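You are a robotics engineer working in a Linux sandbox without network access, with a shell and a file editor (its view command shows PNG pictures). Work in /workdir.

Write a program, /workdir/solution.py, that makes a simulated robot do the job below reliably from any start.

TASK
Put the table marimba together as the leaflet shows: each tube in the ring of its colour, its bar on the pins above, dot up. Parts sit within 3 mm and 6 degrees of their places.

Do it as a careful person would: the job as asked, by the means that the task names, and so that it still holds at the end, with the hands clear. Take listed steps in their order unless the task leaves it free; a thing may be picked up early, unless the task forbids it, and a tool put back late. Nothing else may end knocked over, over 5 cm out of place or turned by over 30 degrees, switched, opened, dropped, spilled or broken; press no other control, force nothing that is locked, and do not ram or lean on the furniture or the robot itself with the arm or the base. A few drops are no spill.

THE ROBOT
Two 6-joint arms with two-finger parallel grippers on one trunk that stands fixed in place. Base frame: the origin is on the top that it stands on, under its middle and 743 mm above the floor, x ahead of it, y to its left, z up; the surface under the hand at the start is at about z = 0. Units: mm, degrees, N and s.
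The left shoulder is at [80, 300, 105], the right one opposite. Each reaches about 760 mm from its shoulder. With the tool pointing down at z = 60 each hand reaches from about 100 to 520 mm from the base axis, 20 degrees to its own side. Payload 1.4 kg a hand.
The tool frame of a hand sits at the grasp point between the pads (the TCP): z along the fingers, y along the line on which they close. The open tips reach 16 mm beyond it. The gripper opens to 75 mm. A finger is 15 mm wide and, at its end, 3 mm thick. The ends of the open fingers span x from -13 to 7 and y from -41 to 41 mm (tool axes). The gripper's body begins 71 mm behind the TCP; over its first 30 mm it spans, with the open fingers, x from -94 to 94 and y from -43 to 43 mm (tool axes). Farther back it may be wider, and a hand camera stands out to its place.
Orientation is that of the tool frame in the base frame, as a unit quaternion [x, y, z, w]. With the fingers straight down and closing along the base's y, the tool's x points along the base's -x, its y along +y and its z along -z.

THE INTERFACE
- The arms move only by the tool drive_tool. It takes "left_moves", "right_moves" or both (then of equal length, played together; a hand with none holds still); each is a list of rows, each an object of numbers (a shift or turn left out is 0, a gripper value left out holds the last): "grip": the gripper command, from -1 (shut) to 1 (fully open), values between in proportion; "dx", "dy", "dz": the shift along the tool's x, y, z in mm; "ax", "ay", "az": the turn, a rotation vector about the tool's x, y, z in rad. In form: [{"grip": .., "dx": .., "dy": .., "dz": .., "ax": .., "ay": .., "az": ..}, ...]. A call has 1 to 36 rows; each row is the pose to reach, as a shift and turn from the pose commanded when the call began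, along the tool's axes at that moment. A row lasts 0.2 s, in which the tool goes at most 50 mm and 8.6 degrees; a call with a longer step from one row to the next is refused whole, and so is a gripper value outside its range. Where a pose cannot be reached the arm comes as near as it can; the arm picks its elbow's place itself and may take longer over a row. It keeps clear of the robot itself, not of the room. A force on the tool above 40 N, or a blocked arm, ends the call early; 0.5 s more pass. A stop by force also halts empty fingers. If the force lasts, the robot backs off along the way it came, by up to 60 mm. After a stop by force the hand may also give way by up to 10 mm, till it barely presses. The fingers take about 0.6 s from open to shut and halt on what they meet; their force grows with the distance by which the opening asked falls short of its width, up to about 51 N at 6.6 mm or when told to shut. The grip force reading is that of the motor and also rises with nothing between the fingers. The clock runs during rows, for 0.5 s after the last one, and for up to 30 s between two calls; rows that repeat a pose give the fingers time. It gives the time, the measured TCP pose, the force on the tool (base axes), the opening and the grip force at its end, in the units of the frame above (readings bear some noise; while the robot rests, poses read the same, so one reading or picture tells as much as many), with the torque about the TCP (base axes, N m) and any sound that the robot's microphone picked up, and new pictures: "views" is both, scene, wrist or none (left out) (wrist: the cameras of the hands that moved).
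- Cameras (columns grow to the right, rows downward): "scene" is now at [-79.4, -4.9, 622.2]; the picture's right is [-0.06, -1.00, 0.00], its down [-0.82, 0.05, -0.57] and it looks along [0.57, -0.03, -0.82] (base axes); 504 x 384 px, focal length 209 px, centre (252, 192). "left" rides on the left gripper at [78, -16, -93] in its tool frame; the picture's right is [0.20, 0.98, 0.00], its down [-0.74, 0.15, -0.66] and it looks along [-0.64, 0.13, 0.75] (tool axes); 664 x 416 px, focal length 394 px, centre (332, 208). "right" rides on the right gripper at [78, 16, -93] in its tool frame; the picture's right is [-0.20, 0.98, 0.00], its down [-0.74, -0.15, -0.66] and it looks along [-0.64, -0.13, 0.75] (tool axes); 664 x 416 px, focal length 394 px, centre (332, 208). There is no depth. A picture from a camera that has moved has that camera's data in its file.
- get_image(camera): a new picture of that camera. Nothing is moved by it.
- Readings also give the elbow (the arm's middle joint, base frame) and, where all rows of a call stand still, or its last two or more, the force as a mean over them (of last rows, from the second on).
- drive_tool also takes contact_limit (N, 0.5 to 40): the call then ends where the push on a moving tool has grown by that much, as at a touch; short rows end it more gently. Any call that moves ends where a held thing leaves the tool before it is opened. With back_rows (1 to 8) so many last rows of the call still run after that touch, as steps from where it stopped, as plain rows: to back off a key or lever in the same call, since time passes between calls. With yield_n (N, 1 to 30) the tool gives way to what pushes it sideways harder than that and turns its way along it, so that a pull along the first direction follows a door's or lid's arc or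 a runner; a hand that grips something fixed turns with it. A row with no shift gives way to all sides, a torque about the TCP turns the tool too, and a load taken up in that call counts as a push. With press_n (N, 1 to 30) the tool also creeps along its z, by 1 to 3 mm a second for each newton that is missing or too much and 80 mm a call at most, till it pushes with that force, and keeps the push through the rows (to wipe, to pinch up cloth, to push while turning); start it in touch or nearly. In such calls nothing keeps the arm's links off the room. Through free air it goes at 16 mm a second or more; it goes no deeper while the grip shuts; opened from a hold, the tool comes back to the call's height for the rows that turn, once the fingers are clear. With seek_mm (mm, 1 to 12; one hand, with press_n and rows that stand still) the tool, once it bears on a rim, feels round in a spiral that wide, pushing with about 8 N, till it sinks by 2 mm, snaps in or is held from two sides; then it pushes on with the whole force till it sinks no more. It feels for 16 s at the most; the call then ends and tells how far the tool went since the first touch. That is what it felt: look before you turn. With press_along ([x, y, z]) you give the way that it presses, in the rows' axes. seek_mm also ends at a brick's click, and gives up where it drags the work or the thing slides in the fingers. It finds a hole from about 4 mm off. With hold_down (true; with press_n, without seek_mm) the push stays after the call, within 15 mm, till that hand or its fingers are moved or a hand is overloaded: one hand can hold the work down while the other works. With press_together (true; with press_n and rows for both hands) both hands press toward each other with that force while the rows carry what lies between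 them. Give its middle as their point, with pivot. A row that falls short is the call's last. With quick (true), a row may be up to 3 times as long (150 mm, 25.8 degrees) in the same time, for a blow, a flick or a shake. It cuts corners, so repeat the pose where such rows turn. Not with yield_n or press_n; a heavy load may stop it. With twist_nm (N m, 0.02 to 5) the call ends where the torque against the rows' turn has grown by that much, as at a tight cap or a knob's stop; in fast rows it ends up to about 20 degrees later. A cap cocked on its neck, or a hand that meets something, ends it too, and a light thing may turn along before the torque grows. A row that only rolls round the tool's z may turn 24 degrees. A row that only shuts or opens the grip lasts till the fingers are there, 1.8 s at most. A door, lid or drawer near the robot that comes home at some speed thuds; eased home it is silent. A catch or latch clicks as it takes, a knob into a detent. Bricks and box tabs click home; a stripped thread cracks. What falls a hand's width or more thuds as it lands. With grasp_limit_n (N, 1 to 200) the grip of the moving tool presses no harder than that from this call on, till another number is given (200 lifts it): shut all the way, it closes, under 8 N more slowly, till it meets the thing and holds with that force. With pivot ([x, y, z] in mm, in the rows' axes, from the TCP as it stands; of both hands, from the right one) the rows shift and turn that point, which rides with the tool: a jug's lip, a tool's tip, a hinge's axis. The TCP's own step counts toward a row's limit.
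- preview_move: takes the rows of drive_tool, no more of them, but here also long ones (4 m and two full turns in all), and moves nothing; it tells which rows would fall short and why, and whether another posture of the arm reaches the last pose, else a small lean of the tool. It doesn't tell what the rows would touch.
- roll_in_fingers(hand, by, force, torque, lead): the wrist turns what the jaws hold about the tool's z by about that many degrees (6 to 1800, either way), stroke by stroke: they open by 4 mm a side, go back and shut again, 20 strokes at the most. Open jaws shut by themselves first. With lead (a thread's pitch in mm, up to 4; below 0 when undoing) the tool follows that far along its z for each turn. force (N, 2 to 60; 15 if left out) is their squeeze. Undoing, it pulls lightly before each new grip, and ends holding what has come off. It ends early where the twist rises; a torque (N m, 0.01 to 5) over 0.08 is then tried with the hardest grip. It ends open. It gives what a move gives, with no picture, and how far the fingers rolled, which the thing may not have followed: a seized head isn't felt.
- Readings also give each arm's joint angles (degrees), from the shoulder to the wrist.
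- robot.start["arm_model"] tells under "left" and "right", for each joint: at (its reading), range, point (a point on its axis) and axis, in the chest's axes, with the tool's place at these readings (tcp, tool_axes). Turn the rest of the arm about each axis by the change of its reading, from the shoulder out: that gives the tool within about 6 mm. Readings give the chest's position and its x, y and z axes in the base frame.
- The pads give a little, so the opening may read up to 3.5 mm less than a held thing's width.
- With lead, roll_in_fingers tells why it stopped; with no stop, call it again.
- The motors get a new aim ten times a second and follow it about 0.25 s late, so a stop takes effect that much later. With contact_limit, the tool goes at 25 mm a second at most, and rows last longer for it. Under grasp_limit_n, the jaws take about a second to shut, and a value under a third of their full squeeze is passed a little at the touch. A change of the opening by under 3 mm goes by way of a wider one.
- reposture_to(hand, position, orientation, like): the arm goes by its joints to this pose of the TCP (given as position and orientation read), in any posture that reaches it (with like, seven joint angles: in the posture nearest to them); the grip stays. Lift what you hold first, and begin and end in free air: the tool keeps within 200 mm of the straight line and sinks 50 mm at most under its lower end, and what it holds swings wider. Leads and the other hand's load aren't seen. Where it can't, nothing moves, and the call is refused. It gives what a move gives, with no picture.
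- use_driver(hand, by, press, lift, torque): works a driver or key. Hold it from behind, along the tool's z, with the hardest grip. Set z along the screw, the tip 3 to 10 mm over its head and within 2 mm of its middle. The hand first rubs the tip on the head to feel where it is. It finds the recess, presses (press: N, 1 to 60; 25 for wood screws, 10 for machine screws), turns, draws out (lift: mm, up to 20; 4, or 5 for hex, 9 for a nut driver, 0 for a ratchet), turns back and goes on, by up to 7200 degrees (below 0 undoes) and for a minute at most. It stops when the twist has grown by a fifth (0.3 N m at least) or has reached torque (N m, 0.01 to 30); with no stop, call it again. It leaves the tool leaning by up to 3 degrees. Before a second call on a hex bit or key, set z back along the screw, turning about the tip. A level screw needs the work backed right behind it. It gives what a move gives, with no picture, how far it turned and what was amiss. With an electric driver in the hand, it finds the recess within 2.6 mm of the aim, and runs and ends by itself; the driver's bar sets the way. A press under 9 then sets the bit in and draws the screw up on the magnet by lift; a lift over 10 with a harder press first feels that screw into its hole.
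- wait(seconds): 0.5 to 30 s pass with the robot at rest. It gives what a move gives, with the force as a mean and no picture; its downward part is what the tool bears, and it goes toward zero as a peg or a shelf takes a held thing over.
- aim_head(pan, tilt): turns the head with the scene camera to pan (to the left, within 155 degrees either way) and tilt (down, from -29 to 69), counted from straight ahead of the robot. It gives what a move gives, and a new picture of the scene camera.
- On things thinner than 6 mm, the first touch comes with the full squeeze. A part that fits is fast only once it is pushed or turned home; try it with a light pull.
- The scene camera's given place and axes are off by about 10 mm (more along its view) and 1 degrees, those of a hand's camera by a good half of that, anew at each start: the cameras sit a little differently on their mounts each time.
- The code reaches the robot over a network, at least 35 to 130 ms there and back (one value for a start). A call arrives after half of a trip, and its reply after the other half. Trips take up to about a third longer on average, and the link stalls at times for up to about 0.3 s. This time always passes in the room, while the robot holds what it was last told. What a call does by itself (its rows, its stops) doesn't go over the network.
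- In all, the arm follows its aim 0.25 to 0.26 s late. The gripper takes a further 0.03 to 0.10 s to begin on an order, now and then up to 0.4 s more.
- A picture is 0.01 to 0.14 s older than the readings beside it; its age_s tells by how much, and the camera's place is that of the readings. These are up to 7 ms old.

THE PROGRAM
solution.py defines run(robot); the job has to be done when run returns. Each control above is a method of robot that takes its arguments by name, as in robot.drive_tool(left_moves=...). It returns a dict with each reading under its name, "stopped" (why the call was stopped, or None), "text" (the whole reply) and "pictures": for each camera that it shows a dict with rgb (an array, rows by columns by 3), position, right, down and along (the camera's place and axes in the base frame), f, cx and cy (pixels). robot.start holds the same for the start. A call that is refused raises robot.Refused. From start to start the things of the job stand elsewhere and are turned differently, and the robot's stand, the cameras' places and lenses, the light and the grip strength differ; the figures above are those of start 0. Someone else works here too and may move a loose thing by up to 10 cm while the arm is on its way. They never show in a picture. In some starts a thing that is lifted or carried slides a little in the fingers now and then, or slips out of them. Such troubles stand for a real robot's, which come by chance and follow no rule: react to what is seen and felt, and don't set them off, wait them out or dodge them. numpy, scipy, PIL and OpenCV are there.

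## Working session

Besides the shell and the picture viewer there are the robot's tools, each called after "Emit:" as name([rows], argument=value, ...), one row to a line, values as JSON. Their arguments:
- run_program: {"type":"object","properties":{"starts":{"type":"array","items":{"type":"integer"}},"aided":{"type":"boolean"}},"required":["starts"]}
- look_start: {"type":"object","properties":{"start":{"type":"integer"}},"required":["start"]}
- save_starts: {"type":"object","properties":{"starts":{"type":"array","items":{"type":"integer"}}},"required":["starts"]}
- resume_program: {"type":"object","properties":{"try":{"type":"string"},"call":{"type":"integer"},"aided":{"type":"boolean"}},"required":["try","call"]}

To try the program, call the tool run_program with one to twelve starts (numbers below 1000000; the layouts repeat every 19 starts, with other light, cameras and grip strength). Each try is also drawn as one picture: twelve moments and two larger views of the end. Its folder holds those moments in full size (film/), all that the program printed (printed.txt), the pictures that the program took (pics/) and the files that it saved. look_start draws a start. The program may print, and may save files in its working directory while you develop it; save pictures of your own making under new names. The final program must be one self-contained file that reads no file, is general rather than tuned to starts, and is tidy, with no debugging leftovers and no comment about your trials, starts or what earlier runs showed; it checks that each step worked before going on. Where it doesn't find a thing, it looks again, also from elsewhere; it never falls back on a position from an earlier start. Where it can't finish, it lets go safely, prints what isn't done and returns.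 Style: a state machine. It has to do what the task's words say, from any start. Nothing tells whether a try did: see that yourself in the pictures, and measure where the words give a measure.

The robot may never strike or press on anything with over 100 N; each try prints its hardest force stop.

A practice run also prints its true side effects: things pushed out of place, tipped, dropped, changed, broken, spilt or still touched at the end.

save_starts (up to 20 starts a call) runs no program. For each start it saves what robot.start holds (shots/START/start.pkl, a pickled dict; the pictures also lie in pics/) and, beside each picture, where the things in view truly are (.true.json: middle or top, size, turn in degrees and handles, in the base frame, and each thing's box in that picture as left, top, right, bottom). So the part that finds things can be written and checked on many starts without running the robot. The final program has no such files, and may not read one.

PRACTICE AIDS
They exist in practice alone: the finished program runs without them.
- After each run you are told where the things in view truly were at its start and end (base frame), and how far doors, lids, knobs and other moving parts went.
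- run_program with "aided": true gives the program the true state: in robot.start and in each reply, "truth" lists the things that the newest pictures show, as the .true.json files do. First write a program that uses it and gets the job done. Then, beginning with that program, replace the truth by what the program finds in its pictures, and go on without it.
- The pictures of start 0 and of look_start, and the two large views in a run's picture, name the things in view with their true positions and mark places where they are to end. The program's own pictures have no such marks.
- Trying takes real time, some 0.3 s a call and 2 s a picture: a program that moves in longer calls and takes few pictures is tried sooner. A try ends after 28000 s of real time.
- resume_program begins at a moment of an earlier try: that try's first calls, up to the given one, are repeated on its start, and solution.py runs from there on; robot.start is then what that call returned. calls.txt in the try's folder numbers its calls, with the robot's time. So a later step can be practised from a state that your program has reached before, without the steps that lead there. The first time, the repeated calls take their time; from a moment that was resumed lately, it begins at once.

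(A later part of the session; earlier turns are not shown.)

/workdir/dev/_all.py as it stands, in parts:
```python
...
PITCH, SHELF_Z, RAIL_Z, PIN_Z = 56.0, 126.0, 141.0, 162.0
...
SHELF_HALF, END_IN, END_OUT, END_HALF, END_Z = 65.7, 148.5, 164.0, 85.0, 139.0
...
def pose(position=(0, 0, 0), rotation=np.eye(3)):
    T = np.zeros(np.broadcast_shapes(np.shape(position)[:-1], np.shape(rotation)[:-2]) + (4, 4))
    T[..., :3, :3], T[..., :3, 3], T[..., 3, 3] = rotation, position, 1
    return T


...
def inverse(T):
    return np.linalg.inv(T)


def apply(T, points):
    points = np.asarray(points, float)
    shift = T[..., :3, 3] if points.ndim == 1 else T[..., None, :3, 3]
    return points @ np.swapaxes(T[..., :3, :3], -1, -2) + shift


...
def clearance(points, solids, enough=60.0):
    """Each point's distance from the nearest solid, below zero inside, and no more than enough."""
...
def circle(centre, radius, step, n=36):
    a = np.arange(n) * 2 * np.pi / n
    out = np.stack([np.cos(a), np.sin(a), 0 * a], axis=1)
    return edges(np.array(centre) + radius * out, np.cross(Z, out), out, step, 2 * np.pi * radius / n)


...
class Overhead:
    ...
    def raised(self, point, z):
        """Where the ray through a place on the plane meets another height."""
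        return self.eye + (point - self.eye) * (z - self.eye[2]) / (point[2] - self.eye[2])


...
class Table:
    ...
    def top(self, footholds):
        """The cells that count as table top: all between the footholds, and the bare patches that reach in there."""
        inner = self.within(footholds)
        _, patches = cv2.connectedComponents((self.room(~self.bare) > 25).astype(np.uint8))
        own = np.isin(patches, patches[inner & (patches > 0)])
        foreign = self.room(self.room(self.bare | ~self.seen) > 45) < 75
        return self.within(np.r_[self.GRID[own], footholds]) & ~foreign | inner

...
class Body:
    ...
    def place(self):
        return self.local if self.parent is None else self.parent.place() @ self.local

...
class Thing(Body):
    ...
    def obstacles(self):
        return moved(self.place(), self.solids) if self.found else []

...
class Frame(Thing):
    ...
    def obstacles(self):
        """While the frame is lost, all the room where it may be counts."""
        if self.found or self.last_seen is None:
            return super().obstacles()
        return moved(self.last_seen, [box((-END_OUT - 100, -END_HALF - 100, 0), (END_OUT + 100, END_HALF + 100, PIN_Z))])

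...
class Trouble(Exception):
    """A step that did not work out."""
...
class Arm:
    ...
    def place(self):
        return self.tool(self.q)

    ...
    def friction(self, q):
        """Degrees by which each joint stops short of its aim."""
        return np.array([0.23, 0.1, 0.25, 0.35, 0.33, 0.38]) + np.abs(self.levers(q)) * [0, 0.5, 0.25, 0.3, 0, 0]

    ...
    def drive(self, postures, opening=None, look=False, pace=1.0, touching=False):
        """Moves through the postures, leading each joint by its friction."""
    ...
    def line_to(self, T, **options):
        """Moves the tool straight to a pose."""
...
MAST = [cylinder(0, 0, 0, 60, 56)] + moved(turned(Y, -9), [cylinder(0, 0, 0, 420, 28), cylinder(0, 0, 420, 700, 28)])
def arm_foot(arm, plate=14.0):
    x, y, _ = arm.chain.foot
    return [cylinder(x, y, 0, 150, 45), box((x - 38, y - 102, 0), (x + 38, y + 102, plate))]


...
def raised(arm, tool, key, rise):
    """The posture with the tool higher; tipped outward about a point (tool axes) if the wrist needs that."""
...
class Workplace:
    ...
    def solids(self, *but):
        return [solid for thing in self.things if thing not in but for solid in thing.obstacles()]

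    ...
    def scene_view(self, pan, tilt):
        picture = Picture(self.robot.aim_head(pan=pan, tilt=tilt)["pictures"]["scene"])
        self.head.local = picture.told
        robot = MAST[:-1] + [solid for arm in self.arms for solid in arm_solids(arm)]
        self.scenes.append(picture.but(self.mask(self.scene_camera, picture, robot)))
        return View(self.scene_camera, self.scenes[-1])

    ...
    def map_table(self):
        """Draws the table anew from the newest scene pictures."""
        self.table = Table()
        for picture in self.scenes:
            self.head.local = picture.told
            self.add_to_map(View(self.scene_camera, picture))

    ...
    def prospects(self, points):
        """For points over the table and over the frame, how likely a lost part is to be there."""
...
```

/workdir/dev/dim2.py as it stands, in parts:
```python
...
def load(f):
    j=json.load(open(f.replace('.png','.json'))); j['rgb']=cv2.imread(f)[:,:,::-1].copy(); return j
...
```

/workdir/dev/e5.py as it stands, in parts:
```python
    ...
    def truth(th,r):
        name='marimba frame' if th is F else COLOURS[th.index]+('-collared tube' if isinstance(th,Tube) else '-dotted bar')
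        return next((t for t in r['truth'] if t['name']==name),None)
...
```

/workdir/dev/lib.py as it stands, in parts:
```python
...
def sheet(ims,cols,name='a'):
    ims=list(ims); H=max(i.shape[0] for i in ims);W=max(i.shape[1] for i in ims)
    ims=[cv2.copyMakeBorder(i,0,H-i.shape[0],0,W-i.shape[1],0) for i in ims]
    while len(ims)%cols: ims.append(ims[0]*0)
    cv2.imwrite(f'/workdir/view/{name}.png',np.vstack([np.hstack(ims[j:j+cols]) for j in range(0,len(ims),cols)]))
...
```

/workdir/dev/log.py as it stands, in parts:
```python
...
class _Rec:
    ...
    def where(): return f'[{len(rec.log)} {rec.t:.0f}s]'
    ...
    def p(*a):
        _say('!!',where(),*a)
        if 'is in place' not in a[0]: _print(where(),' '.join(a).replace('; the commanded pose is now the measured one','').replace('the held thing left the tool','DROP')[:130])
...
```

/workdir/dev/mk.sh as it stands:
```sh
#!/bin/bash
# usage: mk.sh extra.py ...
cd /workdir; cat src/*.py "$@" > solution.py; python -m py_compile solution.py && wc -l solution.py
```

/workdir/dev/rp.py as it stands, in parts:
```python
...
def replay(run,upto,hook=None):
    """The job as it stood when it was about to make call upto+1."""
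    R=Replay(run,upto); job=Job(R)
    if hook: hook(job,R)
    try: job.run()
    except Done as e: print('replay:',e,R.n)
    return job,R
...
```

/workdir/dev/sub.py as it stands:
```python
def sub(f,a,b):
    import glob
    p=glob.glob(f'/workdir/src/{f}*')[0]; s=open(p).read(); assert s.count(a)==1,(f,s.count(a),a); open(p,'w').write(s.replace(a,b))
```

```bash
cd /workdir; cat dev/rp.py dev/lib.py dev/sub.py; cat src/50_arm.py src/55_plan.py
```

```text
from lib import *
from PIL import Image
class Done(BaseException): pass
class Replay:
    """Plays back a logged run; stops with Done when the calls differ or n is reached."""
    class Refused(Exception): pass
    def __init__(s,run,upto=10**9):
        s.dir=glob.glob(f'/workdir/runs/{run}*')[0]; s.start,s.log=pickle.load(open(s.dir+'/log.pkl','rb')); s.n=0; s.upto=upto
        s.truth={t['name']:t for t in s.start.get('truth',[])}
        s.files=sorted(glob.glob(s.dir+'/pics/*.png')); s.files=[f for f in s.files if not os.path.basename(f).startswith('000')]; s.k=0
    def __getattr__(s,name):
        def call(**kw):
            if s.n>=min(s.upto,len(s.log)): raise Done('end')
            n,k,r=s.log[s.n]
            if n!=name: raise Done(f'differs at {s.n}: {n} vs {name}')
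            s.n+=1
            if isinstance(r,str): raise s.Refused(r)
            r=dict(r); r['pictures']={c:{**p,'rgb':s.rgb(s.n,c)} for c,p in r['pictures'].items()}
            s.truth.update({t['name']:t for t in r.get('truth',[])}); s.last=r
            return r
        return call
    def rgb(s,n,c):
        i=sum(len(r['pictures']) for _,_,r in s.log[:n-1] if not isinstance(r,str))
        return np.array(Image.open(sorted(s.files,key=lambda f:int(os.path.basename(f).split('_')[0]))[i]).convert('RGB'))
def replay(run,upto,hook=None):
    """The job as it stood when it was about to make call upto+1."""
    R=Replay(run,upto); job=Job(R)
    if hook: hook(job,R)
    try: job.run()
    except Done as e: print('replay:',e,R.n)
    return job,R
def overlay(w,view,things,s=2):
    im=None
    for th in things:
        T=w.belief.expect(view.camera,th)[0]; im=draw(view.picture,w.shape(th)(inverse(T)[:3,3]),T,im,s)
    return im
import glob,pickle,json,sys,time,os
_src=''.join(open(f).read() for f in sorted(glob.glob('/workdir/src/*.py')))
if os.environ.get('OLD'): _src=open(glob.glob(f"/workdir/runs/{os.environ['OLD']}*")[0]+'/solution.py').read().split('import pickle as _pk')[0]
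exec(compile(_src,'/workdir/dev/_all.py','exec'),globals()); open('/workdir/dev/_all.py','w').write(_src)
np.set_printoptions(linewidth=200,suppress=True,precision=2)
def draw(pic,model,T,im=None,s=2,col=(255,255,255)):
    if im is None: im=cv2.resize(pic.rgb[:,:,::-1],None,fx=s,fy=s,interpolation=cv2.INTER_CUBIC)
    Q=apply(T,model.points); uv=pic.project(Q)
    for u in uv[pic.open_at(uv)&(Q[:,2]>20)]: cv2.circle(im,tuple((((u+.5)*s-.5)*16).astype(int).tolist()),12,col,-1,16,4)
    return im
def sheet(ims,cols,name='a'):
    ims=list(ims); H=max(i.shape[0] for i in ims);W=max(i.shape[1] for i in ims)
    ims=[cv2.copyMakeBorder(i,0,H-i.shape[0],0,W-i.shape[1],0) for i in ims]
    while len(ims)%cols: ims.append(ims[0]*0)
    cv2.imwrite(f'/workdir/view/{name}.png',np.vstack([np.hstack(ims[j:j+cols]) for j in range(0,len(ims),cols)]))
def label(im,t): cv2.putText(im,str(t),(3,14),0,0.5,(0,255,255),1,16); return im
def start(i): return pickle.load(open(f'/workdir/shots/{i}/start.pkl','rb'))
def sub(f,a,b):
    import glob
    p=glob.glob(f'/workdir/src/{f}*')[0]; s=open(p).read(); assert s.count(a)==1,(f,s.count(a),a); open(p,'w').write(s.replace(a,b))


class Trouble(Exception):
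    """A step that did not work out."""


def miss(T, goal, points):
    return np.linalg.norm((apply(T, points) - apply(goal, points)) * (1, 1, 0.5), axis=-1).max()


class Arm:
    """Drives one arm by joint postures and keeps what is known about its errors."""

    MOUNT_AXES = np.array([[0.2026, -0.7384, -0.6432], [0.9792, 0.1529, 0.1329], [0.0, -0.6568, 0.7540]])
    MOUNT_SPREAD = spread((3.6, 3.6, 6.3), 0.3)
    PARKED = np.array([-25.0, -30.0, 95.0, 75.0, 90.0, 0.0])
    OFFSETS, SAG, PLAY = np.array([1.0, 1.0, 1.0, 2.5, 2.5, 3.5]), np.array([0, 0.4, 0.5, 0.5, 0.3, 0]), 0.13

    def __init__(self, robot, side, belief):
        self.robot, self.side, self.belief = robot, side, belief
        self.chain = Chain(robot.start, side)
        self.parent = Body(belief, covariance=carried(pose(self.chain.foot), spread((7, 7, 2), (0.5, 0.5, 0.01))))
        self.errors = np.zeros((3, 6))
        belief.enrol(self, np.diag(np.r_[self.OFFSETS, self.SAG, np.full(6, self.PLAY)] ** 2))
        s = self.chain.sign
        axes = Rotation.from_matrix(self.MOUNT_AXES * np.outer((1, s, 1), (s, 1, 1))).as_matrix()
        self.camera = Body(belief, self, pose((77.5, -16 * s, -93), axes), self.MOUNT_SPREAD)
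        self.q = self.chain.posture(robot.start, side)
        self.aim, self.load = self.q.copy(), None
        self.read(robot.start)

    def levers(self, q):
        """The arm of the hand's weight about each joint, in units of 400 mm."""
        links = self.chain.links(q)
        centre = apply(links[6], (-20, 0, -100))
        return np.stack([(np.cross(Z, centre - T[..., :3, 3]) * (T[..., :3, :3] @ axis)).sum(axis=-1) / 400
                         for T, axis in zip(links, self.chain.axes)], axis=-1)

    def true_angles(self, q):
        return q + self.errors[0] + self.errors[1] * self.levers(q) + self.errors[2]

    def tool(self, q):
        """Where the tool truly is when the joints read q."""
        return self.parent.local @ self.chain.tool(self.true_angles(q))

    def solve(self, T):
        """The joint readings at which the tool truly is at T."""
        angles = self.chain.solve(inverse(self.parent.local) @ T)
        return 2 * angles - self.true_angles(angles - self.errors[0]) - self.errors[0]

    def place(self):
        return self.tool(self.q)

    def sensitivity(self):
        J = adjoint(self.parent.local) @ self.chain.jacobian(self.true_angles(self.q))
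        return np.hstack([J, J * self.levers(self.q), J])

    def correct(self, change):
        self.errors += change.reshape(3, 6)

    def travel_to(self, q):
        """The gears' play is forgotten as the joints move on."""
        keep = np.exp(-np.linalg.norm(q - self.q) / 30 - 0.02)
        self.errors[2] *= keep
        self.belief.fade(slice(self.slot.stop - 6, self.slot.stop), keep, (1 - keep ** 2) * self.PLAY ** 2 * np.eye(6))
        self.q = q

    def read(self, reply):
        self.travel_to(self.chain.posture(reply, self.side))
        self.opening = reply[self.side + "_gripper_width"]
        self.force = np.array(reply[self.side + "_contact_force"])
        self.shot = reply["pictures"].get(self.side)

    def friction(self, q):
        """Degrees by which each joint stops short of its aim."""
        return np.array([0.23, 0.1, 0.25, 0.35, 0.33, 0.38]) + np.abs(self.levers(q)) * [0, 0.5, 0.25, 0.3, 0, 0]

    def paced(self, postures, pace):
        """Rows' postures along a path, easing in and out."""
        path = densified(postures, 2.0)
        tools = self.chain.tool(path)
        steps = inverse(tools[:-1]) @ tools[1:]
        effort = np.max([np.linalg.norm(steps[:, :3, 3], axis=1) / 33,
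                         np.degrees(Rotation.from_matrix(steps[:, :3, :3]).magnitude()) / 5.6,
                         np.abs(np.diff(path, axis=0)).max(axis=1) / 6], axis=0) / pace
        done = np.r_[0, np.cumsum(effort + 1e-9)]
        n = int(np.ceil(done[-1])) + 2
        speeds = np.minimum(np.minimum(np.arange(1, n + 1), np.arange(n, 0, -1)) / 2.5, 1)
        speeds = np.r_[speeds[:n // 2], np.ones(int(np.ceil(max(done[-1] - speeds.sum(), 0)))), speeds[n // 2:]]
        marks = np.cumsum(speeds) / speeds.sum() * done[-1]
        return np.stack([np.interp(marks, done, path[:, j]) for j in range(6)], axis=1)

    def drive(self, postures, opening=None, look=False, pace=1.0, touching=False):
        """Moves through the postures, leading each joint by its friction."""
        lead = np.clip(self.aim - self.q, -self.friction(self.q), self.friction(self.q))
        start = self.aim - lead
        goals = self.paced([start, *postures], pace)
        aims = []
        for goal, step, friction in zip(goals, np.diff(np.vstack([start, goals]), axis=0), self.friction(goals)):
            lead = np.clip(lead + step * friction / 0.12, -friction, friction)
            aims.append(goal + lead)
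        aims.append(aims[-1])
        for k in range(0, len(aims), 36):
            self.send(aims[k:k + 36], opening, look and k + 36 >= len(aims))
        if not touching:
            self.aim = self.aim + (0.9 if np.abs(self.q - start).max() > 8 else 0.6) * (self.q - goals[-1])

    def send(self, aims, opening=None, look=False):
        """One call of the robot, whose rows count from the pose last commanded."""
        rows = []
        for step in inverse(self.chain.tool(self.aim)) @ self.chain.tool(np.array(aims)):
            values = np.r_[step[:3, 3], Rotation.from_matrix(step[:3, :3]).as_rotvec()]
            rows.append(dict(zip(("dx", "dy", "dz", "ax", "ay", "az"), values.tolist())))
            if opening is not None:
                rows[-1]["grip"] = float(np.clip(opening / 37.5 - 1, -1, 1))
        reply = self.robot.drive_tool(**{self.side + "_moves": rows}, views="wrist" if look else "none")
        self.read(reply)
        self.aim = self.q.copy() if reply["stopped"] else np.array(aims[-1])
        if reply["stopped"]:
            raise Trouble(f"the {self.side} arm was stopped: {reply['stopped']}")

    def line_to(self, T, **options):
        """Moves the tool straight to a pose."""
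        start = self.place()
        twist = to_twist(inverse(start) @ T)
        postures = self.solve(np.array([start @ from_twist(twist * t) for t in (0.25, 0.5, 0.75, 1.0)]))
        if self.chain.margin(postures[-1]) < -1.5 or np.isnan(postures).any():
            raise Trouble("a pose is out of reach")
        self.drive(np.clip(postures, self.chain.low + 0.5, self.chain.high - 0.5), **options)

    def settle(self, T, points, tolerance, tries=4):
        """Moves to a pose, and again until the points (tool axes) are there; heights count half."""
        for _ in range(tries):
            self.line_to(T)
            if miss(self.place(), T, points) < tolerance:
                break

    def holds(self):
        return self.load is not None and 6 < self.opening < self.load.width + 8

    def parked(self):
        return np.allclose(self.q, self.PARKED, atol=3)

    def set_opening(self, opening, look=False):
        self.send([self.aim] * 5, opening, look)

    def picture(self):
        """What the hand's camera shows now, blind where the fingers are."""
        if self.shot is None:
            self.shot = self.robot.get_image(camera=self.side)["pictures"][self.side]
        picture = Picture(self.shot)
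        return picture.but(picture.covered(inverse(self.camera.local), hand_hulls(self.opening)))

    def outlook(self):
        """A picture that is blind wherever the hand and its load are in the way."""
        picture = Picture(self.robot.start["pictures"][self.side])
        held = moved(self.load.local, self.load.solids) if self.load else []
        hulls = hand_hulls(self.opening if self.load else 75) + [corners(solid) for solid in held]
        return picture.but(picture.covered(inverse(self.camera.local), hulls, 14))

    def fit_fingers(self, picture):
        """Learns how the camera sits on the hand from the outline of the open fingers."""
        T, _, covariance = self.belief.expect(self.camera, self)
        model = finger_edges(self.opening)
        picture.blind[:] = 0
        brightness = np.linalg.norm(picture.lab - FINGER_GREY * LAB_WEIGHTS, axis=2)
        first = picture.but(lab=2 * np.clip(brightness, 6, 18)[..., None] * X).search(model, T, 2 * covariance, 300)
        fit = picture.refine(lambda eye: model._replace(step=0 * model.step), first, T, covariance)
        if fit.quality > 0.8:
            self.belief.learn(self.camera, self, fit)
        return fit.quality > 0.8


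# ---------------------------------------------------------------- planning

STAND_OFF, HOVER, DRAG_STEP = 70.0, 5.0, 20.0
GUARD_HEIGHT, GUARD_GAP = 45.0, 10.0
HANDLE = (END_IN + END_OUT) / 2
FOOTPRINT = np.array([(x, y, 12) for x in np.linspace(-END_OUT, END_OUT, 12) for y in np.linspace(-END_HALF, END_HALF, 7)])
LANDMARKS = np.array([(seat_x(i), side * rail_y(seat_x(i)), RAIL_Z) for i in range(5) for side in (-1, 0, 1)])
MAST = [cylinder(0, 0, 0, 60, 56)] + moved(turned(Y, -9), [cylinder(0, 0, 0, 420, 28), cylinder(0, 0, 420, 700, 28)])


def arm_foot(arm, plate=14.0):
    x, y, _ = arm.chain.foot
    return [cylinder(x, y, 0, 150, 45), box((x - 38, y - 102, 0), (x + 38, y + 102, plate))]


def arm_solids(arm, q=None):
    """Coarse solids around a whole arm, as it stands or in another posture."""
    centres, radii = arm_balls(arm, arm.q if q is None else q, 75.0)
    large = np.r_[np.flatnonzero(radii > 21), 0, len(FINGER_BALLS), len(FINGER_BALLS) - 1, 2 * len(FINGER_BALLS) - 1]
    sizes = np.maximum(radii[large] + 10, 35)
    return arm_foot(arm) + [cylinder(x, y, z - r, z + r, r) for (x, y, z), r in zip(centres[large], sizes)]


def hand_balls(arm, opening, load=None):
    finger = FINGER_BALLS + [0, opening / 2, 0, 0]
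    held = [] if load is None else [np.c_[apply(load.local, load.balls[:, :3]), load.balls[:, 3]]]
    return np.vstack([finger, finger * [1, -1, 1, 1], HAND_BALLS * [1, arm.chain.sign, 1, 1], *held])


def arm_balls(arm, q, opening, load=None):
    """Centres and radii of the balls that cover the arm and what it holds; those of the hand come first."""
    links = [arm.parent.local @ T for T in arm.chain.links(arm.true_angles(q))]
    groups = [(links[6], hand_balls(arm, opening, load))] + [(links[j], LINK_BALLS[j]) for j in (3, 2, 1)]
    return (np.concatenate([apply(T, balls[:, :3]) for T, balls in groups], axis=-2),
            np.concatenate([balls[:, 3] for _, balls in groups]))


def room_for(arm, q, obstacles, opening, load=None):
    """For each posture, the gaps to the nearest obstacle and to the table.

    The robot keeps its hands, where it reads them to be, well off its feet; that counts as an obstacle too.
    """
    centres, radii = arm_balls(arm, q, opening, load)
    gaps = (clearance(centres, obstacles, 90.0) - radii).min(axis=-1)
    as_read = apply(arm.chain.tool(q), hand_balls(arm, opening, load)[:, :3])
    guard = arm_foot(arm, GUARD_HEIGHT)
    feet = clearance(as_read, guard + moved(pose(-2 * arm.chain.foot[1] * Y), guard), 120.0) - radii[:-9] - GUARD_GAP
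    hand, sizes = centres[..., :-6, :], radii[:-6]
    upper_arm = np.linalg.norm(hand[..., None, :] - centres[..., None, -3:-1, :], axis=-1) - sizes[:, None] - 48
    gaps = np.minimum(gaps, np.minimum(feet.min(axis=-1), upper_arm.min(axis=(-1, -2))))
    return gaps, (hand[..., 2] - sizes).min(axis=-1)


def tilt_of(tool):
    return angle_between(tool[..., :3, 2], -Z)


def stretch_costs(arm, tools, obstacles, opening, least_gap=4.0, most_askew=0.25):
    """How awkward each sequence of tool poses (along the first axis) is; infinite where it can't be done."""
    costs = np.full(tools.shape[1:-2], np.inf)
    index = np.flatnonzero((tilt_of(tools[0]) < 67) & (np.abs(tools[0, ..., 2, 1]) < most_askew))
    tools = tools.reshape(len(tools), -1, 4, 4)[:, index]
    q = arm.solve(tools)
    margin = arm.chain.margin(q).min(axis=0)
    index, tools, q, margin = index[margin > 2], tools[:, margin > 2], q[:, margin > 2], margin[margin > 2]
    awkward = (tilt_of(tools[0]) / 27) ** 2 + 4 * np.clip(1 - margin / 10, 0, 1) ** 2
    if obstacles is not None and len(index):
        gap, height = (v.min(axis=0) for v in room_for(arm, q, obstacles, opening))
        crowding = 4 * np.clip(1 - gap / 25, 0, 1) ** 2 + ((q[0, :, 4] - 90) / 50) ** 2
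        awkward += np.where((gap > least_gap) & (height > 0), crowding, np.inf)
    costs.flat[index] = awkward
    return costs


def travel_cost(a, b):
    return np.linalg.norm((a - b) * (1, 1, 1, 0.6, 0.4, 0.3), axis=-1)


def sway(arm, q):
    """Degrees by which the load would lean in each posture."""
    return angle_between((arm.tool(q) @ arm.load.local)[..., :3, 2], Z) if arm.load else np.zeros(q.shape[:-1])


def raised(arm, tool, key, rise):
    """The posture with the tool higher; tipped outward about a point (tool axes) if the wrist needs that."""
    point = apply(tool, key) + rise * Z
    axis = unit(np.cross(point - arm.chain.foot, Z))
    q = arm.solve(pose(point) @ turned(axis, np.arange(0, 40, 2.0)) @ pose(rise * Z - point) @ tool)
    possible = arm.chain.margin(q) > 1.5
    if not possible.any():
        raise Trouble("a pose is out of reach")
    return q[possible.argmax()]


def sharpness(cameras, picture, points):
    """From 0 to 1, how well a hand's camera at each pose shows each point."""
    Q = apply(inverse(cameras), points)
    rays = cameras[..., None, :3, 3] - points
    distance = np.linalg.norm(rays, axis=-1)
    return (picture.open_at(picture.project(Q), 25) * (Q[..., 2] > 60) * np.clip((720 - distance) / 480, 0, 1)
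            * np.clip((rays[..., 2] / distance - 0.42) / 0.3, 0, 1))


def trail(start, end, heading, steps):
    """The frame's poses while one end board is led along a straight line and the other trails."""
    poses = [start]
    for _ in range(steps):
        handle = apply(poses[-1], end * HANDLE * X) + DRAG_STEP * turn(Z, heading)[:, 0]
        axis = end * unit(handle - apply(poses[-1], -end * HANDLE * X))
        poses.append(flat_pose(*(handle - end * HANDLE * axis), np.degrees(np.arctan2(axis[1], axis[0]))))
    return np.array(poses)
```

```bash
cd /workdir/dev; cat > t5.py <<'E'
from rp import *
run=sys.argv[1]; n=int(sys.argv[2])
job,R=replay(run,n); w=job.work; t=w.table
def mp():
    im=np.zeros(t.seen.shape+(3,),np.uint8); im[t.seen]=(90,90,90); im[t.bare]=(160,80,20); im[t.pale]=(200,200,200); im[t.wooden]=(0,120,255)
    return im
pts=t.GRID+35*Z
pr=w.prospects(pts.reshape(-1,3)).reshape(t.seen.shape)
a=mp(); b=cv2.applyColorMap((np.clip(pr,0,1)**0.4*255).astype(np.uint8),cv2.COLORMAP_INFERNO)
ims=[]
for im in (a,b):
    im=cv2.resize(im[::-1,::-1],None,fx=4,fy=4,interpolation=cv2.INTER_NEAREST)
    for name,tr in R.truth.items():
        c=tr['centre']; cv2.circle(im,(int((995-c[1])/10*4),int((1045-c[0])/10*4)),4,(0,255,0),1)
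    ims.append(im)
sheet(ims,2)
print([p.name for p in w.parts if not p.found])
E
OLD=029_start17 python t5.py 029_start17 17; cat ../runs/029_start15/trace.txt | grep -v track | head -50
```

```text
replay: end 17
['red tube', 'blue tube']
[0 0s] wake
[2 9s] survey
     [3 10s] FOUND frame q 0.77 s 127 err [-5.2  7.2  0. ] yaw 0.7
[3 10s] calibrate
     [4 18s] FOUND yellow bar q 0.99 s 67 err [-5.2  1.1 -0.5] yaw 0.5
     [5 23s] FOUND orange bar q 1.00 s 46 err [-5.9  2.6 -0.5] yaw 0.3
     [9 50s] FOUND red tube q 0.95 s 45 err [-6.4  2.7 -0. ]
     [9 50s] FOUND yellow tube q 0.81 s 24 err [-5.2  3.2 -0.5]
[11 64s] survey
[13 73s] choose
[13 73s] search
     [14 81s] FOUND orange tube q 0.97 s 34 err [-15.9  -6.8   0. ]
     [14 81s] FOUND blue tube q 0.98 s 54 err [-13.4  -8.9   0. ]
     [16 93s] FOUND blue bar q 1.00 s 70 err [-14.5   6.6  -0.5] yaw -0.7
     [18 103s] FOUND green bar q 0.93 s 75 err [-9.3 -2.7 -0.5] yaw -0.5
     [19 111s] FOUND green tube q 1.00 s 66 err [-8.   3.7  0.1]
      cpu 25
!! [34 215s] search: not found: red bar
[34 215s] recover
[34 215s] survey
[36 223s] choose
[36 223s] search
     [37 230s] FOUND red bar q 1.00 s 58 err [-12.6  -6.1  -0.5] yaw -0.1
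[37 230s] choose
[37 230s] fetch red tube left cost 5.3 pitch 20 seat
!! [48 254s] fetch: a pose is out of reach
[48 254s] recover
!! [48 254s] recover: a pose is out of reach
[48 254s] recover
!! [48 254s] recover: a pose is out of reach
[48 254s] recover
!! [48 254s] recover: a pose is out of reach
[48 254s] recover
!! [48 254s] recover: a pose is out of reach
[48 254s] recover
!! [48 254s] recover: a pose is out of reach
[48 254s] recover
!! [48 254s] giving up: a pose is out of reach
[48 254s] recover
!! [48 254s] giving up: a pose is out of reach
[48 254s] recover
!! [48 254s] giving up: a pose is out of reach
!! [48 254s] Not in place: red tube, orange tube, yellow tube, green tube, blue tube, red bar, orange bar, yellow bar, green bar, blue bar
```

View /workdir/view/a.png

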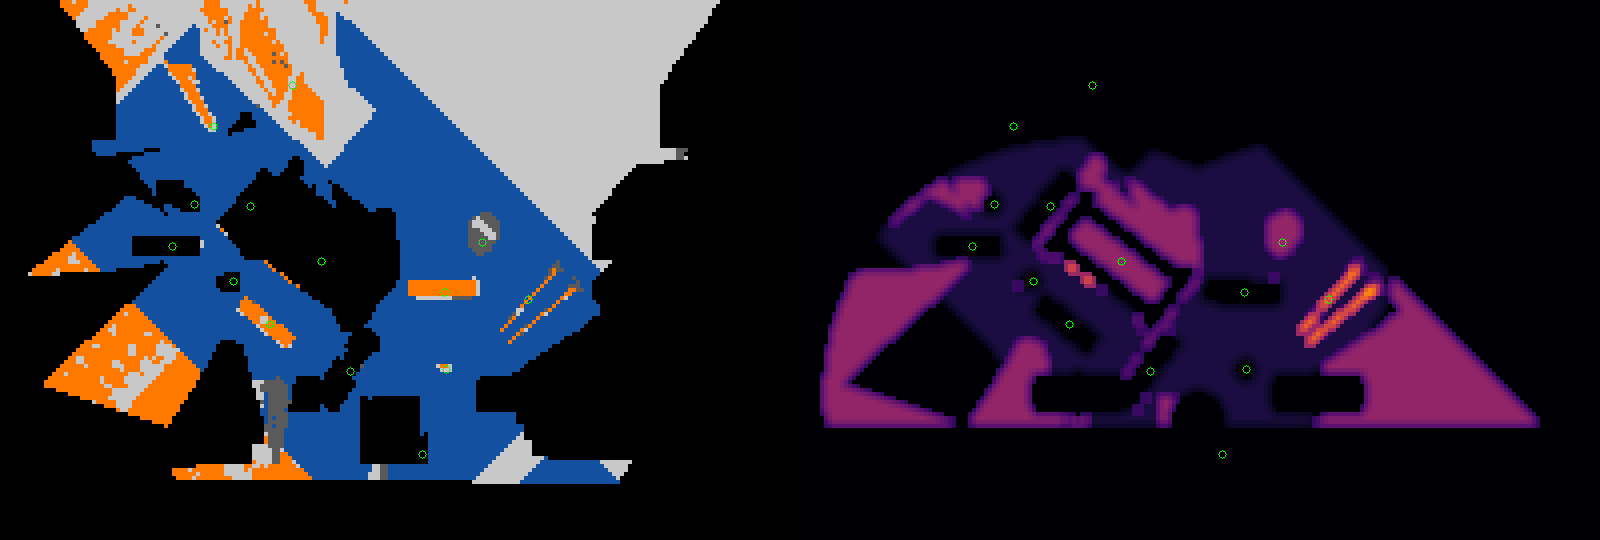

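```bash
cd /workdir; grep -v "track" runs/029_start16/trace.txt | grep -v "choose\|verify\|is in place" | cut -c1-150; cat src/47_things.py
```

```text
[0 0s] wake
[2 9s] survey
     [3 10s] FOUND frame q 0.72 s 105 err [ 0.3 -5.8  0. ] yaw 0.3
[3 10s] calibrate
     [4 17s] FOUND blue tube q 0.92 s 43 err [-3.7 -4.3 -0. ]
     [5 24s] FOUND red tube q 0.98 s 70 err [-8.3 -0.2  0. ]
     [5 24s] FOUND orange tube q 0.98 s 46 err [-8.5 -1.5 -0. ]
     [7 38s] FOUND frame q 0.89 s 461 err [-6.7  1.5 -0. ] yaw 0.3
     [7 38s] FOUND green tube q 1.00 s 42 err [-7.4 -1.2  0. ]
      cpu 16
[12 72s] survey
[14 81s] search
     [15 89s] FOUND yellow tube q 0.96 s 75 err [-4.   1.7 -0.5]
     [15 89s] FOUND orange bar q 0.97 s 110 err [-5.5  0.4 -0.5] yaw 0.4
     [16 96s] FOUND red bar q 1.00 s 67 err [-2.  -4.3 -0.5] yaw 0.5
     [16 96s] FOUND yellow bar q 1.00 s 48 err [-1.1 -5.6 -0.5] yaw 0.5
     [22 133s] FOUND blue bar q 0.92 s 75 err [-6.1  5.5 -0.5] yaw 1.0
     [34 210s] FOUND green bar q 1.00 s 68 err [-4.4 -1.4 -0.5] yaw 0.4
      cpu 25
[34 210s] survey
      cpu 31
[36 218s] fetch red tube left cost 4.8 pitch 10 spot [460. 260.]
[44 263s] set_down
[51 279s] survey
      cpu 26
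[53 283s] fetch orange bar left cost 5.4 pitch 10 spot [220. 230.]
[61 326s] set_down
!! [63 330s] set_down: the left arm was stopped: stopped in row 7 (left hand): the held thing left the tool; the commanded pose is now the measured on
[63 330s] recover
[64 332s] survey
[66 337s] search
     [67 343s] FOUND orange bar q 1.00 s 127 err [-8.6  0.2  0.3] yaw 0.6
[67 343s] survey
      cpu 24
[69 355s] fetch orange bar left cost 5.0 pitch 5 spot [220. 230.]
[77 395s] set_down
[84 407s] survey
      cpu 16
[86 412s] drag_frame
[101 470s] fetch red tube left cost 4.5 pitch 15 seat
[109 492s] seat
[122 518s] fetch orange tube left cost 5.1 pitch 20 seat
[132 537s] seat
[145 562s] fetch yellow tube left cost 4.2 pitch 15 seat
[153 581s] seat
[162 602s] fetch green tube left cost 5.5 pitch 20 seat
[173 627s] seat
[186 663s] fetch blue tube right cost 7.8 pitch 30 seat
[195 688s] seat
[208 711s] fetch red bar right cost 7.3 pitch 15 seat
[218 733s] seat
!! [219 739s] seat: a pose is out of reach
[219 739s] recover
[219 739s] set_down
[225 756s] fetch red bar right cost 3.4 pitch 15 seat
[233 771s] seat
!! [234 776s] seat: the right arm was stopped: stopped in row 9 (right hand): the held thing left the tool; the commanded pose is now the measured one
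[234 776s] recover
[235 778s] survey
[237 782s] search
     [238 792s] FOUND red bar q 1.00 s 102 err [-1.8 -1.5  1.9] yaw 0.7
[238 792s] fetch red bar right cost 3.4 pitch 15 seat
[247 815s] seat
[257 837s] fetch orange bar left cost 3.7 pitch 10 seat
!! [267 864s] fetch: the left arm was stopped: stopped in row 6 (left hand): the held thing left the tool; the commanded pose is now the measured one
[267 864s] recover
[270 869s] survey
[272 873s] search
     [273 881s] FOUND orange bar q 0.86 s 76 err [-7.4  0.2 -0.2] yaw 0.2
[273 881s] fetch orange bar left cost 3.6 pitch 10 seat
[281 912s] seat
[294 946s] fetch yellow bar right cost 5.0 pitch 20 seat
[303 972s] seat
[316 999s] fetch green bar left cost 4.5 pitch 20 seat
[325 1023s] seat
[345 1065s] fetch blue bar left cost 4.5 pitch 20 seat
[353 1083s] seat
!! [354 1097s] SLID blue bar 4.2 mm 0.6 deg True
[366 1117s] inspect
!! [368 1128s] The marimba is put together.


# ---------------------------------------------------------------- the things of the job

PICK_OPENING, RELEASE_OPENING, BOARD_OPENING = 50.0, 46.0, 32.0


def resting(T, shift, degrees):
    """The covariance, in its own axes, of a thing that rests on the table in the pose T."""
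    return carried(pose(rotation=T[:3, :3].T), spread((shift, shift, 0.3), (0.05, 0.05, degrees)))


def pinch(point, pitch, spot):
    """The tool, tipped about its closing line, with the spot between its pads at the point."""
    return pose(point) @ turned(Y, 180 - pitch) @ pose(-np.array(spot))


def around(axis, points, spins, depths):
    """Tool poses in the axes of a long thing: at points on its axis, from the sides, with the fingertips past it."""
    upright = turned(Y, 90.0 * axis[2])
    tools = np.array([upright @ pinch(0 * Z, pitch, (0, 0, 16 - depth)) @ turned(Z, way)
                      for pitch in np.arange(-48, 49, 12.0) for depth in depths for way in (0.0, 180.0)])
    return (pose(points)[:, None, None] @ turned(axis, spins)[:, None] @ tools).reshape(-1, 4, 4)


def tip_height(tool):
    """The height of the fingertips' lowest corner."""
    return apply(tool, [(7, 0, 16), (-5, 0, 16), (-17, 0, 2)])[..., 2].min(axis=-1)


class Thing(Body):
    """A rigid thing with its solids and its edges. found tells whether its pose is known."""

    found, last_seen = False, None

    def lose(self):
        if self.found:
            self.found, self.last_seen = False, self.place()

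    def stays_at(self, T):
        now = self.place()
        return self.found and np.linalg.norm(now[:3, 3] - T[:3, 3]) < 20 and angle_between(now[:3, 2], T[:3, 2]) < 8

    def obstacles(self):
        return moved(self.place(), self.solids) if self.found else []

    def slack(self):
        """The covariance of a push that the thing may have had."""
        if self.parent is None:
            return resting(self.local, 10, 7) + (0 if self.upright() else spread(6, 6))
        if isinstance(self.parent, Frame):
            return spread(5, 5)
        return carried(inverse(self.local), spread((6, 1, 6), (3, 8, 4)))

    def upright(self):
        return True

    def shows_its_colour(self, picture, T):
        return True


class Frame(Thing):
    name, solids = "frame", FRAME_SOLIDS + PINS

    def __init__(self, belief):
        super().__init__(belief)
        self.seated = []

    def obstacles(self):
        """While the frame is lost, all the room where it may be counts."""
        if self.found or self.last_seen is None:
            return super().obstacles()
        return moved(self.last_seen, [box((-END_OUT - 100, -END_HALF - 100, 0), (END_OUT + 100, END_HALF + 100, PIN_Z))])

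    def edges(self, eye):
        """Its own edges and, counting less, those of the parts in it."""
        models = [frame_edges(eye)]
        for part in self.seated:
            model = placed(part.local, part.edges(apply(inverse(part.local), eye)))
            models.append(model._replace(length=0.3 * model.length))
        return joined(models)


class Part(Thing):
    """A tube or a bar.

    rests are its poses on the table, the proper one first. grasps are tool poses in its axes, spins
    the turns that leave it as it is, and slants the ways in which the closing fingers may stand
    askew, each with a cost. seat is its pose in the frame; it enters the seat at the height entry
    over that, and the points keys lead the way.
    """

    width = 2 * BAR_HALF

    def __init__(self, belief, index):
        super().__init__(belief)
        self.index, self.name = index, f"{COLOURS[index]} {type(self).__name__.lower()}"

    def upright(self):
        """Whether the part rests on the table the right way up."""
        return self.place()[2, 2] > 0.995 and abs(self.place()[2, 3] - self.rests[0, 2, 3]) < 3

    def looseness(self, grasps):
        """A cost for holding the part far from its middle, or with the very fingertips."""
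        reach = apply(inverse(grasps), self.balls[:, :3].mean(axis=0))
        return (reach[:, 0] / 25) ** 2 + np.maximum(reach[:, 2], 0) / 8

    def in_seat(self):
        """Whether the part, riding on the frame, is well within what the task allows."""
        off = inverse(self.seat) @ self.local
        return np.linalg.norm(off[:3, 3]) < 2.8 and angle_between(off[:3, 2], Z) < 4.5

    def shows_its_colour(self, picture, T):
        return paint_at(picture, T, self.swatch(inverse(T)[:3, 3])) in (self.index, None)


class Tube(Part):
    spins, slants = turned(Z, np.arange(0, 360, 10.0)), [(np.eye(4), 0)]
    deep = [pinch(-COLLAR_HEIGHT / 2 * Z, pitch, (-6, 0, -6)) for pitch in np.arange(-50, 61, 5.0)]
    shallow = [pinch(-COLLAR_HEIGHT / 2 * Z, pitch, (-3, 0, 2)) for pitch in np.arange(-112.5, 113, 7.5)]
    grasps, grasp_costs = np.array(deep + shallow), np.r_[np.zeros(len(deep)), np.full(len(shallow), 3.0)]
    swatch = staticmethod(collar_swatch)

    def __init__(self, belief, index):
        super().__init__(belief, index)
        length = TUBE_LENGTHS[index]
        slope = np.degrees((COLLAR_RADIUS - TUBE_RADIUS) / (length - 15))
        self.rests = np.array([pose(length * Z), pose((length / 2, 0, COLLAR_RADIUS + 0.6)) @ turned(Y, 90 - slope)])
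        self.seat = pose((seat_x(index), 0, SHELF_Z + COLLAR_RISE))
        self.entry, self.keys = length - COLLAR_RISE, np.array([-length * Z])
        self.solids = [cylinder(0, 0, -COLLAR_HEIGHT, 0, COLLAR_RADIUS), cylinder(0, 0, -length, 0, TUBE_RADIUS)]
        self.balls = np.array([[0, 0, -z, TUBE_RADIUS] for z in np.linspace(8, length - TUBE_RADIUS, 5)])

    def edges(self, eye):
        return tube_edges(eye, self.index)

    def opening(self, approach):
        return PICK_OPENING

    def release(self, grasps):
        """How high over its seat the part is let go, so that the fingertips stay off the frame."""
        return np.maximum(0, 2.5 - COLLAR_RISE - tip_height(grasps))

    def last_resorts(self):
        """More grasps, for a part that lies badly, in groups with the width that they take."""
        spins, body = np.arange(0, 360, 10.0), np.linspace(10 - TUBE_LENGTHS[self.index], -26, 5)[:, None] * Z
        return [(around(Z, body, spins, (6, 11)), 2 * TUBE_RADIUS), (around(Z, [-COLLAR_HEIGHT / 2 * Z], spins, (6, 11)), self.width)]

    def layings(self, spots):
        """The poses in which the part may be let go to end up at each spot, and their costs."""
        return spots[:, None] @ self.spins, 0

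    def fallen(self, picture, camera, level):
        """Guesses at the part's pose if it has fallen on something of that height."""
        return spot_fallen_tubes(picture, camera, self.index, level + 21)


class Bar(Part):
    spins = turned(Z, np.array([0.0, 180.0]))
    slants = [(pose(abs(lean) / 3 * Z, turn(Z, yaw) @ turn(X, lean)), abs(yaw) / 4 + abs(lean) / 3) for yaw, lean in
              [(0, 0), (0, 6), (0, -6), (12, 0), (-12, 0), (0, 11), (0, -11), (12, 6), (12, -6), (-12, 6), (-12, -6),
               (24, 0), (-24, 0), (24, 6), (24, -6), (-24, 6), (-24, -6)]]
    ways = np.array(list(itertools.product(np.arange(-25, 41, 5.0), np.arange(-60, 61, 12.0))))
    grasps = np.array([pinch((along, 0, 2.5 - BAR_THICK - tip_height(pinch(0 * Z, pitch, 0 * Z))), pitch, 0 * Z)
                       for pitch, along in ways])
    grasp_costs = ((ways[:, 1] + 4) / 20) ** 2
    rests = np.array([pose(BAR_THICK * Z)])

    def __init__(self, belief, index):
        super().__init__(belief, index)
        half = BAR_LENGTHS[index] / 2
        self.seat = flat_pose(seat_x(index), 0, RAIL_Z + BAR_THICK, 90)
        self.entry = PIN_Z - RAIL_Z
        self.keys = np.array([(side * NODE * 2 * half, 0, -BAR_THICK) for side in (1, -1)])
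        self.solids = [box((-half, -BAR_HALF, -BAR_THICK), (half, BAR_HALF, 0))]
        self.balls = np.array([[x, y, -7.5, 7.5] for x in np.linspace(7 - half, half - 7, 7) for y in (-11, 11)])

    def edges(self, eye):
        return bar_edges(eye, self.index)

    def swatch(self, eye):
        return DOT_SWATCH

    def opening(self, approach):
        return PICK_OPENING + 22 * abs(approach[0, 1])

    def release(self, grasps):
        return np.zeros(np.shape(grasps)[:-2])

    def last_resorts(self):
        points = [(x, 0, -BAR_THICK / 2) for x in np.arange(-60, 61, 15.0)]
        for roll in (0, 15, -15, 30, -30, 45, -45, 90):
            sides, corner = np.abs(turn(X, float(roll))[1, 1:]), np.abs(turn(X, float(roll))[2, 1:]) @ (BAR_HALF, -BAR_THICK / 2)
            depths = np.array([4, 8]) + max(corner, 0) * (roll < 90)
            yield around(X, points, (roll, roll + 180.0), depths), sides @ (self.width, BAR_THICK)

    def layings(self, spots):
        leans = np.repeat(np.arange(-54, 55, 18.0), 2)
        places = spots[:, None] @ turned(X, leans) @ np.tile(self.spins, (7, 1, 1))
        places[..., 2, 3] -= apply(places, corners(self.solids[0]))[..., 2].min(axis=-1)
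        return places, np.abs(leans) / 4

    def fallen(self, picture, camera, level):
        for index, T in spot_bars(picture, camera, level + 25):
            if index == self.index:
                yield from (T @ turned(X, roll) @ turned(Y, slope) for roll in (-40, 0, 40) for slope in (-18, 0, 18))
```

```bash
cd /workdir/dev; cat > ed.py <<'E'
from sub import sub
sub('60','''        top = table.top(np.array(self.footholds)) | ~table.seen
        near = np.any([np.linalg.norm(grid - arm.chain.foot, axis=-1) < 640 for arm in self.arms], axis=0)
        fixed = MAST + self.fences + [solid for arm in self.arms for solid in arm_foot(arm)]
        free = (clearance(grid + 12 * Z, fixed + self.solids()) > 18) & (grid[..., 0] > -20)
''','''        top = np.where(table.top(np.array(self.footholds)), 1, 0.1 * ~table.seen)
        reach = np.min([np.linalg.norm(grid - arm.chain.foot, axis=-1) for arm in self.arms], axis=0)
        fixed = MAST + self.fences + [solid for arm in self.arms for solid in arm_foot(arm)]
        free = (clearance(grid + 12 * Z, fixed + self.solids()) > 18) * np.clip((780 - reach) / 200, 0, 1)
''')
sub('60','likely * (top & near & free)','likely * top * free')
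sub('70','''        unchecked = np.ones(len(points))
        for _ in range(14):
''','''        unchecked = np.ones(len(points))
        for pan in (45, -45):
            work.scene_view(pan, 55)
        work.map_table()
        for _ in range(24):
''')
sub('70','''        place = arm.load.place()
        if place[2, 3] > SHELF_Z and clearance(place[:3, 3], self.work.frame.obstacles(), 130.0) < 125:
            bottom = (apply(place, arm.load.balls[:, :3])[:, 2] - arm.load.balls[:, 3]).min()
            if bottom < SHELF_Z:
                arm.line_to(pose((SHELF_Z + 5 - bottom) * Z) @ arm.place(), pace=0.5)
            if bottom < PIN_Z:
                arm.drive([raised(arm, arm.place(), apply(arm.load.local, arm.load.keys[0]), PIN_Z + 12 - max(bottom, SHELF_Z))], pace=0.5)
''','''        part = arm.load
        points = apply(inverse(self.work.frame.place()) @ part.place(), part.balls[:, :3])
        lowest = points[:, 2].argmin()
        rise = PIN_Z + 12 + part.balls[lowest, 3] - points[lowest, 2]
        if rise > 0 and np.all(np.abs(points[:, :2]) < (END_OUT, END_HALF), axis=1).any():
            key = apply(part.local, part.balls[lowest, :3])
            arm.drive([raised(arm, arm.place(), key, rise * n / 6) for n in range(1, 7)], pace=0.5)
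''')
sub('55','''    """The posture with the tool higher; tipped outward about a point (tool axes) if the wrist needs that."""''',
'''    """The posture with the tool higher, tipped outward about a point (tool axes) if need be; NaN if there is none."""''')
sub('55','''    if not possible.any():
        raise Trouble("a pose is out of reach")
    return q[possible.argmax()]''','''    return q[possible.argmax()] if possible.any() else np.full(6, np.nan)''')
sub('50','''        """Moves through the postures, leading each joint by its friction."""
''','''        """Moves through the postures as far as they exist, leading each joint by its friction."""
        postures = list(itertools.takewhile(lambda q: np.isfinite(q).all(), postures)) or [self.q]
''')
E
python ed.py; sed -n 1,80p ../src/40_chain.py; grep -n "def densified" -A12 ../src/*.py; grep -n "END_HALF\b" ../src/30_models.py | head -3
```

```text
# ---------------------------------------------------------------- the arms

JOINTS = [0, 1, 3, 4, 5, 6]


class Chain:
    """An arm's kinematics. A posture is six joint angles; the methods take one or many."""

    def __init__(self, start, side):
        model = start["arm_model"][side]
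        chest = np.array(start["chest position"])
        at, points = np.array(model["at"])[JOINTS], np.array(model["point"])[JOINTS] + chest
        tool = pose(model["tcp"] + chest, np.array(model["tool_axes"]).T)
        wrist = points[5] + tool[:3, 2] * ((points[4] - points[5]) @ tool[:3, 2])
        forearm = points[3] - points[2]
        self.sign = 1 if side == "left" else -1
        self.low, self.high = np.array(model["range"])[JOINTS].T
        self.foot = np.array([points[0, 0], points[0, 1], points[1, 2]])
        self.shoulder = np.linalg.norm((points[1] - points[0])[:2])
        self.lengths = np.linalg.norm([points[2] - points[1], forearm, wrist - points[3]], axis=1)
        self.bend = at[1] + at[2] - angle_between(forearm, Z)
        self.tip = -apply(inverse(tool), wrist)
        self.axes = np.array([-self.sign * Z, Y, Y, Y, -self.sign * X, -self.sign * Z])

    def links(self, q):
        """The poses of the six links, each with its origin on its joint, and of the tool."""
        angles = np.asarray(q, float) + [0, 0, -self.bend, self.bend, -90, 0]
        shifts = [self.foot, self.shoulder * X, *(length * Z for length in self.lengths), 0 * Z]
        T, result = np.eye(4), []
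        for j in range(6):
            T = T @ pose(shifts[j], turn(self.axes[j], angles[..., j]))
            result.append(T)
        return result + [T @ pose(self.tip)]

    def tool(self, q):
        return self.links(q)[6]

    def jacobian(self, q):
        """The tool's twist in base axes for a degree of each joint."""
        columns = [adjoint(T)[:, 3:] @ axis for T, axis in zip(self.links(q), self.axes)]
        return np.radians(np.array(columns).T)

    def solve(self, T):
        """The posture for a tool pose, elbow up; not a number where the arm is too short."""
        upper, fore, short = self.lengths
        wrist = apply(T, -self.tip) - self.foot
        heading = np.arctan2(wrist[..., 1], wrist[..., 0])
        R = turn(Z, -np.degrees(heading)) @ T[..., :3, :3]
        pitch = np.arctan2(R[..., 0, 2], R[..., 2, 2]) % (2 * np.pi)
        lean = np.degrees(np.arcsin(np.clip(R[..., 1, 2], -1, 1)))
        R = turn(X, lean) @ turn(Y, -np.degrees(pitch)) @ R
        out = np.hypot(wrist[..., 0], wrist[..., 1]) - self.shoulder - short * np.sin(pitch)
        up = wrist[..., 2] - short * np.cos(pitch)
        cosine = (out ** 2 + up ** 2 - upper ** 2 - fore ** 2) / (2 * upper * fore)
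        fold = np.arccos(np.where(np.abs(cosine) <= 1, cosine, np.nan))
        lift = np.degrees(np.arctan2(out, up) - np.arctan2(fore * np.sin(fold), upper + fore * np.cos(fold)))
        elbow = np.degrees(fold) + self.bend
        return np.stack([-self.sign * np.degrees(heading), lift, elbow, np.degrees(pitch) - lift - elbow,
                         90 + self.sign * lean, -self.sign * yaw_of(R)], axis=-1)

    def margin(self, q):
        """Degrees to the nearest joint limit, the stretched elbow counted as one."""
        room = np.minimum(q - self.low, self.high - q).min(axis=-1)
        return np.nan_to_num(np.minimum(room, (q[..., 2] - self.bend - 8) / 2), nan=-90.0)

    def posture(self, reply, side):
        """The joint readings, made finer with the tool's position, which has more digits."""
        q = np.array(reply[side + "_joint angles"], float)[JOINTS]
        place = self.tool(q)[:3, 3]
        J = self.jacobian(q)
        J = J[:3] - skew(place) @ J[3:]
        return q + J.T @ np.linalg.solve(J @ J.T + 25 * np.eye(3), reply[side + "_position"] - place)
../src/10_geometry.py:118:def densified(points, step):
../src/10_geometry.py-119-    """A polyline with no step longer than the given one in any coordinate."""
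../src/10_geometry.py-120-    result = [np.array(points[:1], float)]
../src/10_geometry.py-121-    for a, b in zip(points, points[1:]):
../src/10_geometry.py-122-        n = max(1, int(np.ceil(np.abs(b - a).max() / step)))
../src/10_geometry.py-123-        result.append(a + (b - a) * (np.arange(1, n + 1) / n)[:, None])
../src/10_geometry.py-124-    return np.vstack(result)
../src/10_geometry.py-125-
../src/10_geometry.py-126-
../src/10_geometry.py-127-# A box with its half sizes, or an upright cylinder within that box.
../src/10_geometry.py-128-Solid = namedtuple("Solid", "pose half round", defaults=[False])
../src/10_geometry.py-129-
../src/10_geometry.py-130-
30:        solids.append(Solid(pose((middle, 0, END_Z / 2)), np.array([(END_OUT - END_IN) / 2, END_HALF, END_Z / 2])))
```

```bash
cd /workdir/dev; grep -n -A8 "218 733s\] seat" ../runs/029_start16/trace.txt; cat > t6.py <<'E'
from rp import *
def hook(job,R):
    f=job.seat
    def seat():
        try: return f()
        except Trouble:
            import traceback; traceback.print_exc()
            arm=job.errand.arm; print(arm.q, arm.chain.low, arm.chain.high, arm.load.local, job.work.frame.place()); raise
    job.seat=seat
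job,R=replay('029_start16',220,hook)
E
OLD=029_start16 python t6.py 2>&1 | tail -32
```

```text
201:[218 733s] seat
202-     [219 739s] track red bar True q 0.90 s 101 err [-4.7 -1.9  1.4] yaw 0.6
203-     [219 739s] track frame True q 0.80 s 172 err [-4.8  0.9 -0.5] yaw 0.9
204-!! [219 739s] seat: a pose is out of reach
205-[219 739s] recover
206-[219 739s] set_down
207-     [219 739s] track red bar True q 0.91 s 103 err [-4.2 -0.1  0.7] yaw 0.6
208-     [220 748s] track red bar True q 0.94 s 106 err [ 0.  -0.8 -0.5] yaw -0.1
209-     [225 756s] track red bar True q 1.00 s 115 err [-1.1  0.  -0.5] yaw 0.3
Traceback (most recent call last):
  File "/workdir/dev/t6.py", line 5, in seat
    try: return f()
                ~^^
  File "/workdir/dev/_all.py", line 2170, in seat
    arm.settle(goal(part.entry + HOVER), keys, 1.5)
    ~~~~~~~~~~^^^^^^^^^^^^^^^^^^^^^^^^^^^^^^^^^^^^^
  File "/workdir/dev/_all.py", line 1298, in settle
    self.line_to(T)
    ~~~~~~~~~~~~^^^
  File "/workdir/dev/_all.py", line 1292, in line_to
    raise Trouble("a pose is out of reach")
lib.Trouble: a pose is out of reach
set_down: the left arm was stopped: stopped in row 7 (left hand): the held thing left the tool; the commanded pose is now the measured one
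The red tube is in place.
The orange tube is in place.
The yellow tube is in place.
The green tube is in place.
The blue tube is in place.
[ 68.78  28.48  50.    86.72  84.21 -10.2 ] [-148.  -88.    2.  -88.    2. -118.] [173. 118. 175.  88. 178. 118.] [[-0.98  0.   -0.21 13.46]
 [ 0.    1.   -0.   -0.26]
 [ 0.21 -0.   -0.98  3.24]
 [ 0.    0.    0.    1.  ]] [[  0.99   0.12  -0.   301.22]
 [ -0.12   0.99   0.    53.85]
 [  0.    -0.     1.    -0.45]
 [  0.     0.     0.     1.  ]]
seat: a pose is out of reach
replay: end 220
```

```bash
cd /workdir/dev; cat > ed.py <<'E'
from sub import sub
sub('70','MOST_STEPS, MOST_TROUBLES = 130, 6','MOST_STEPS, MOST_TROUBLES = 300, 20')
E
python ed.py; cd ..; dev/mk.sh dev/log.py
```

```text
2328 solution.py
```

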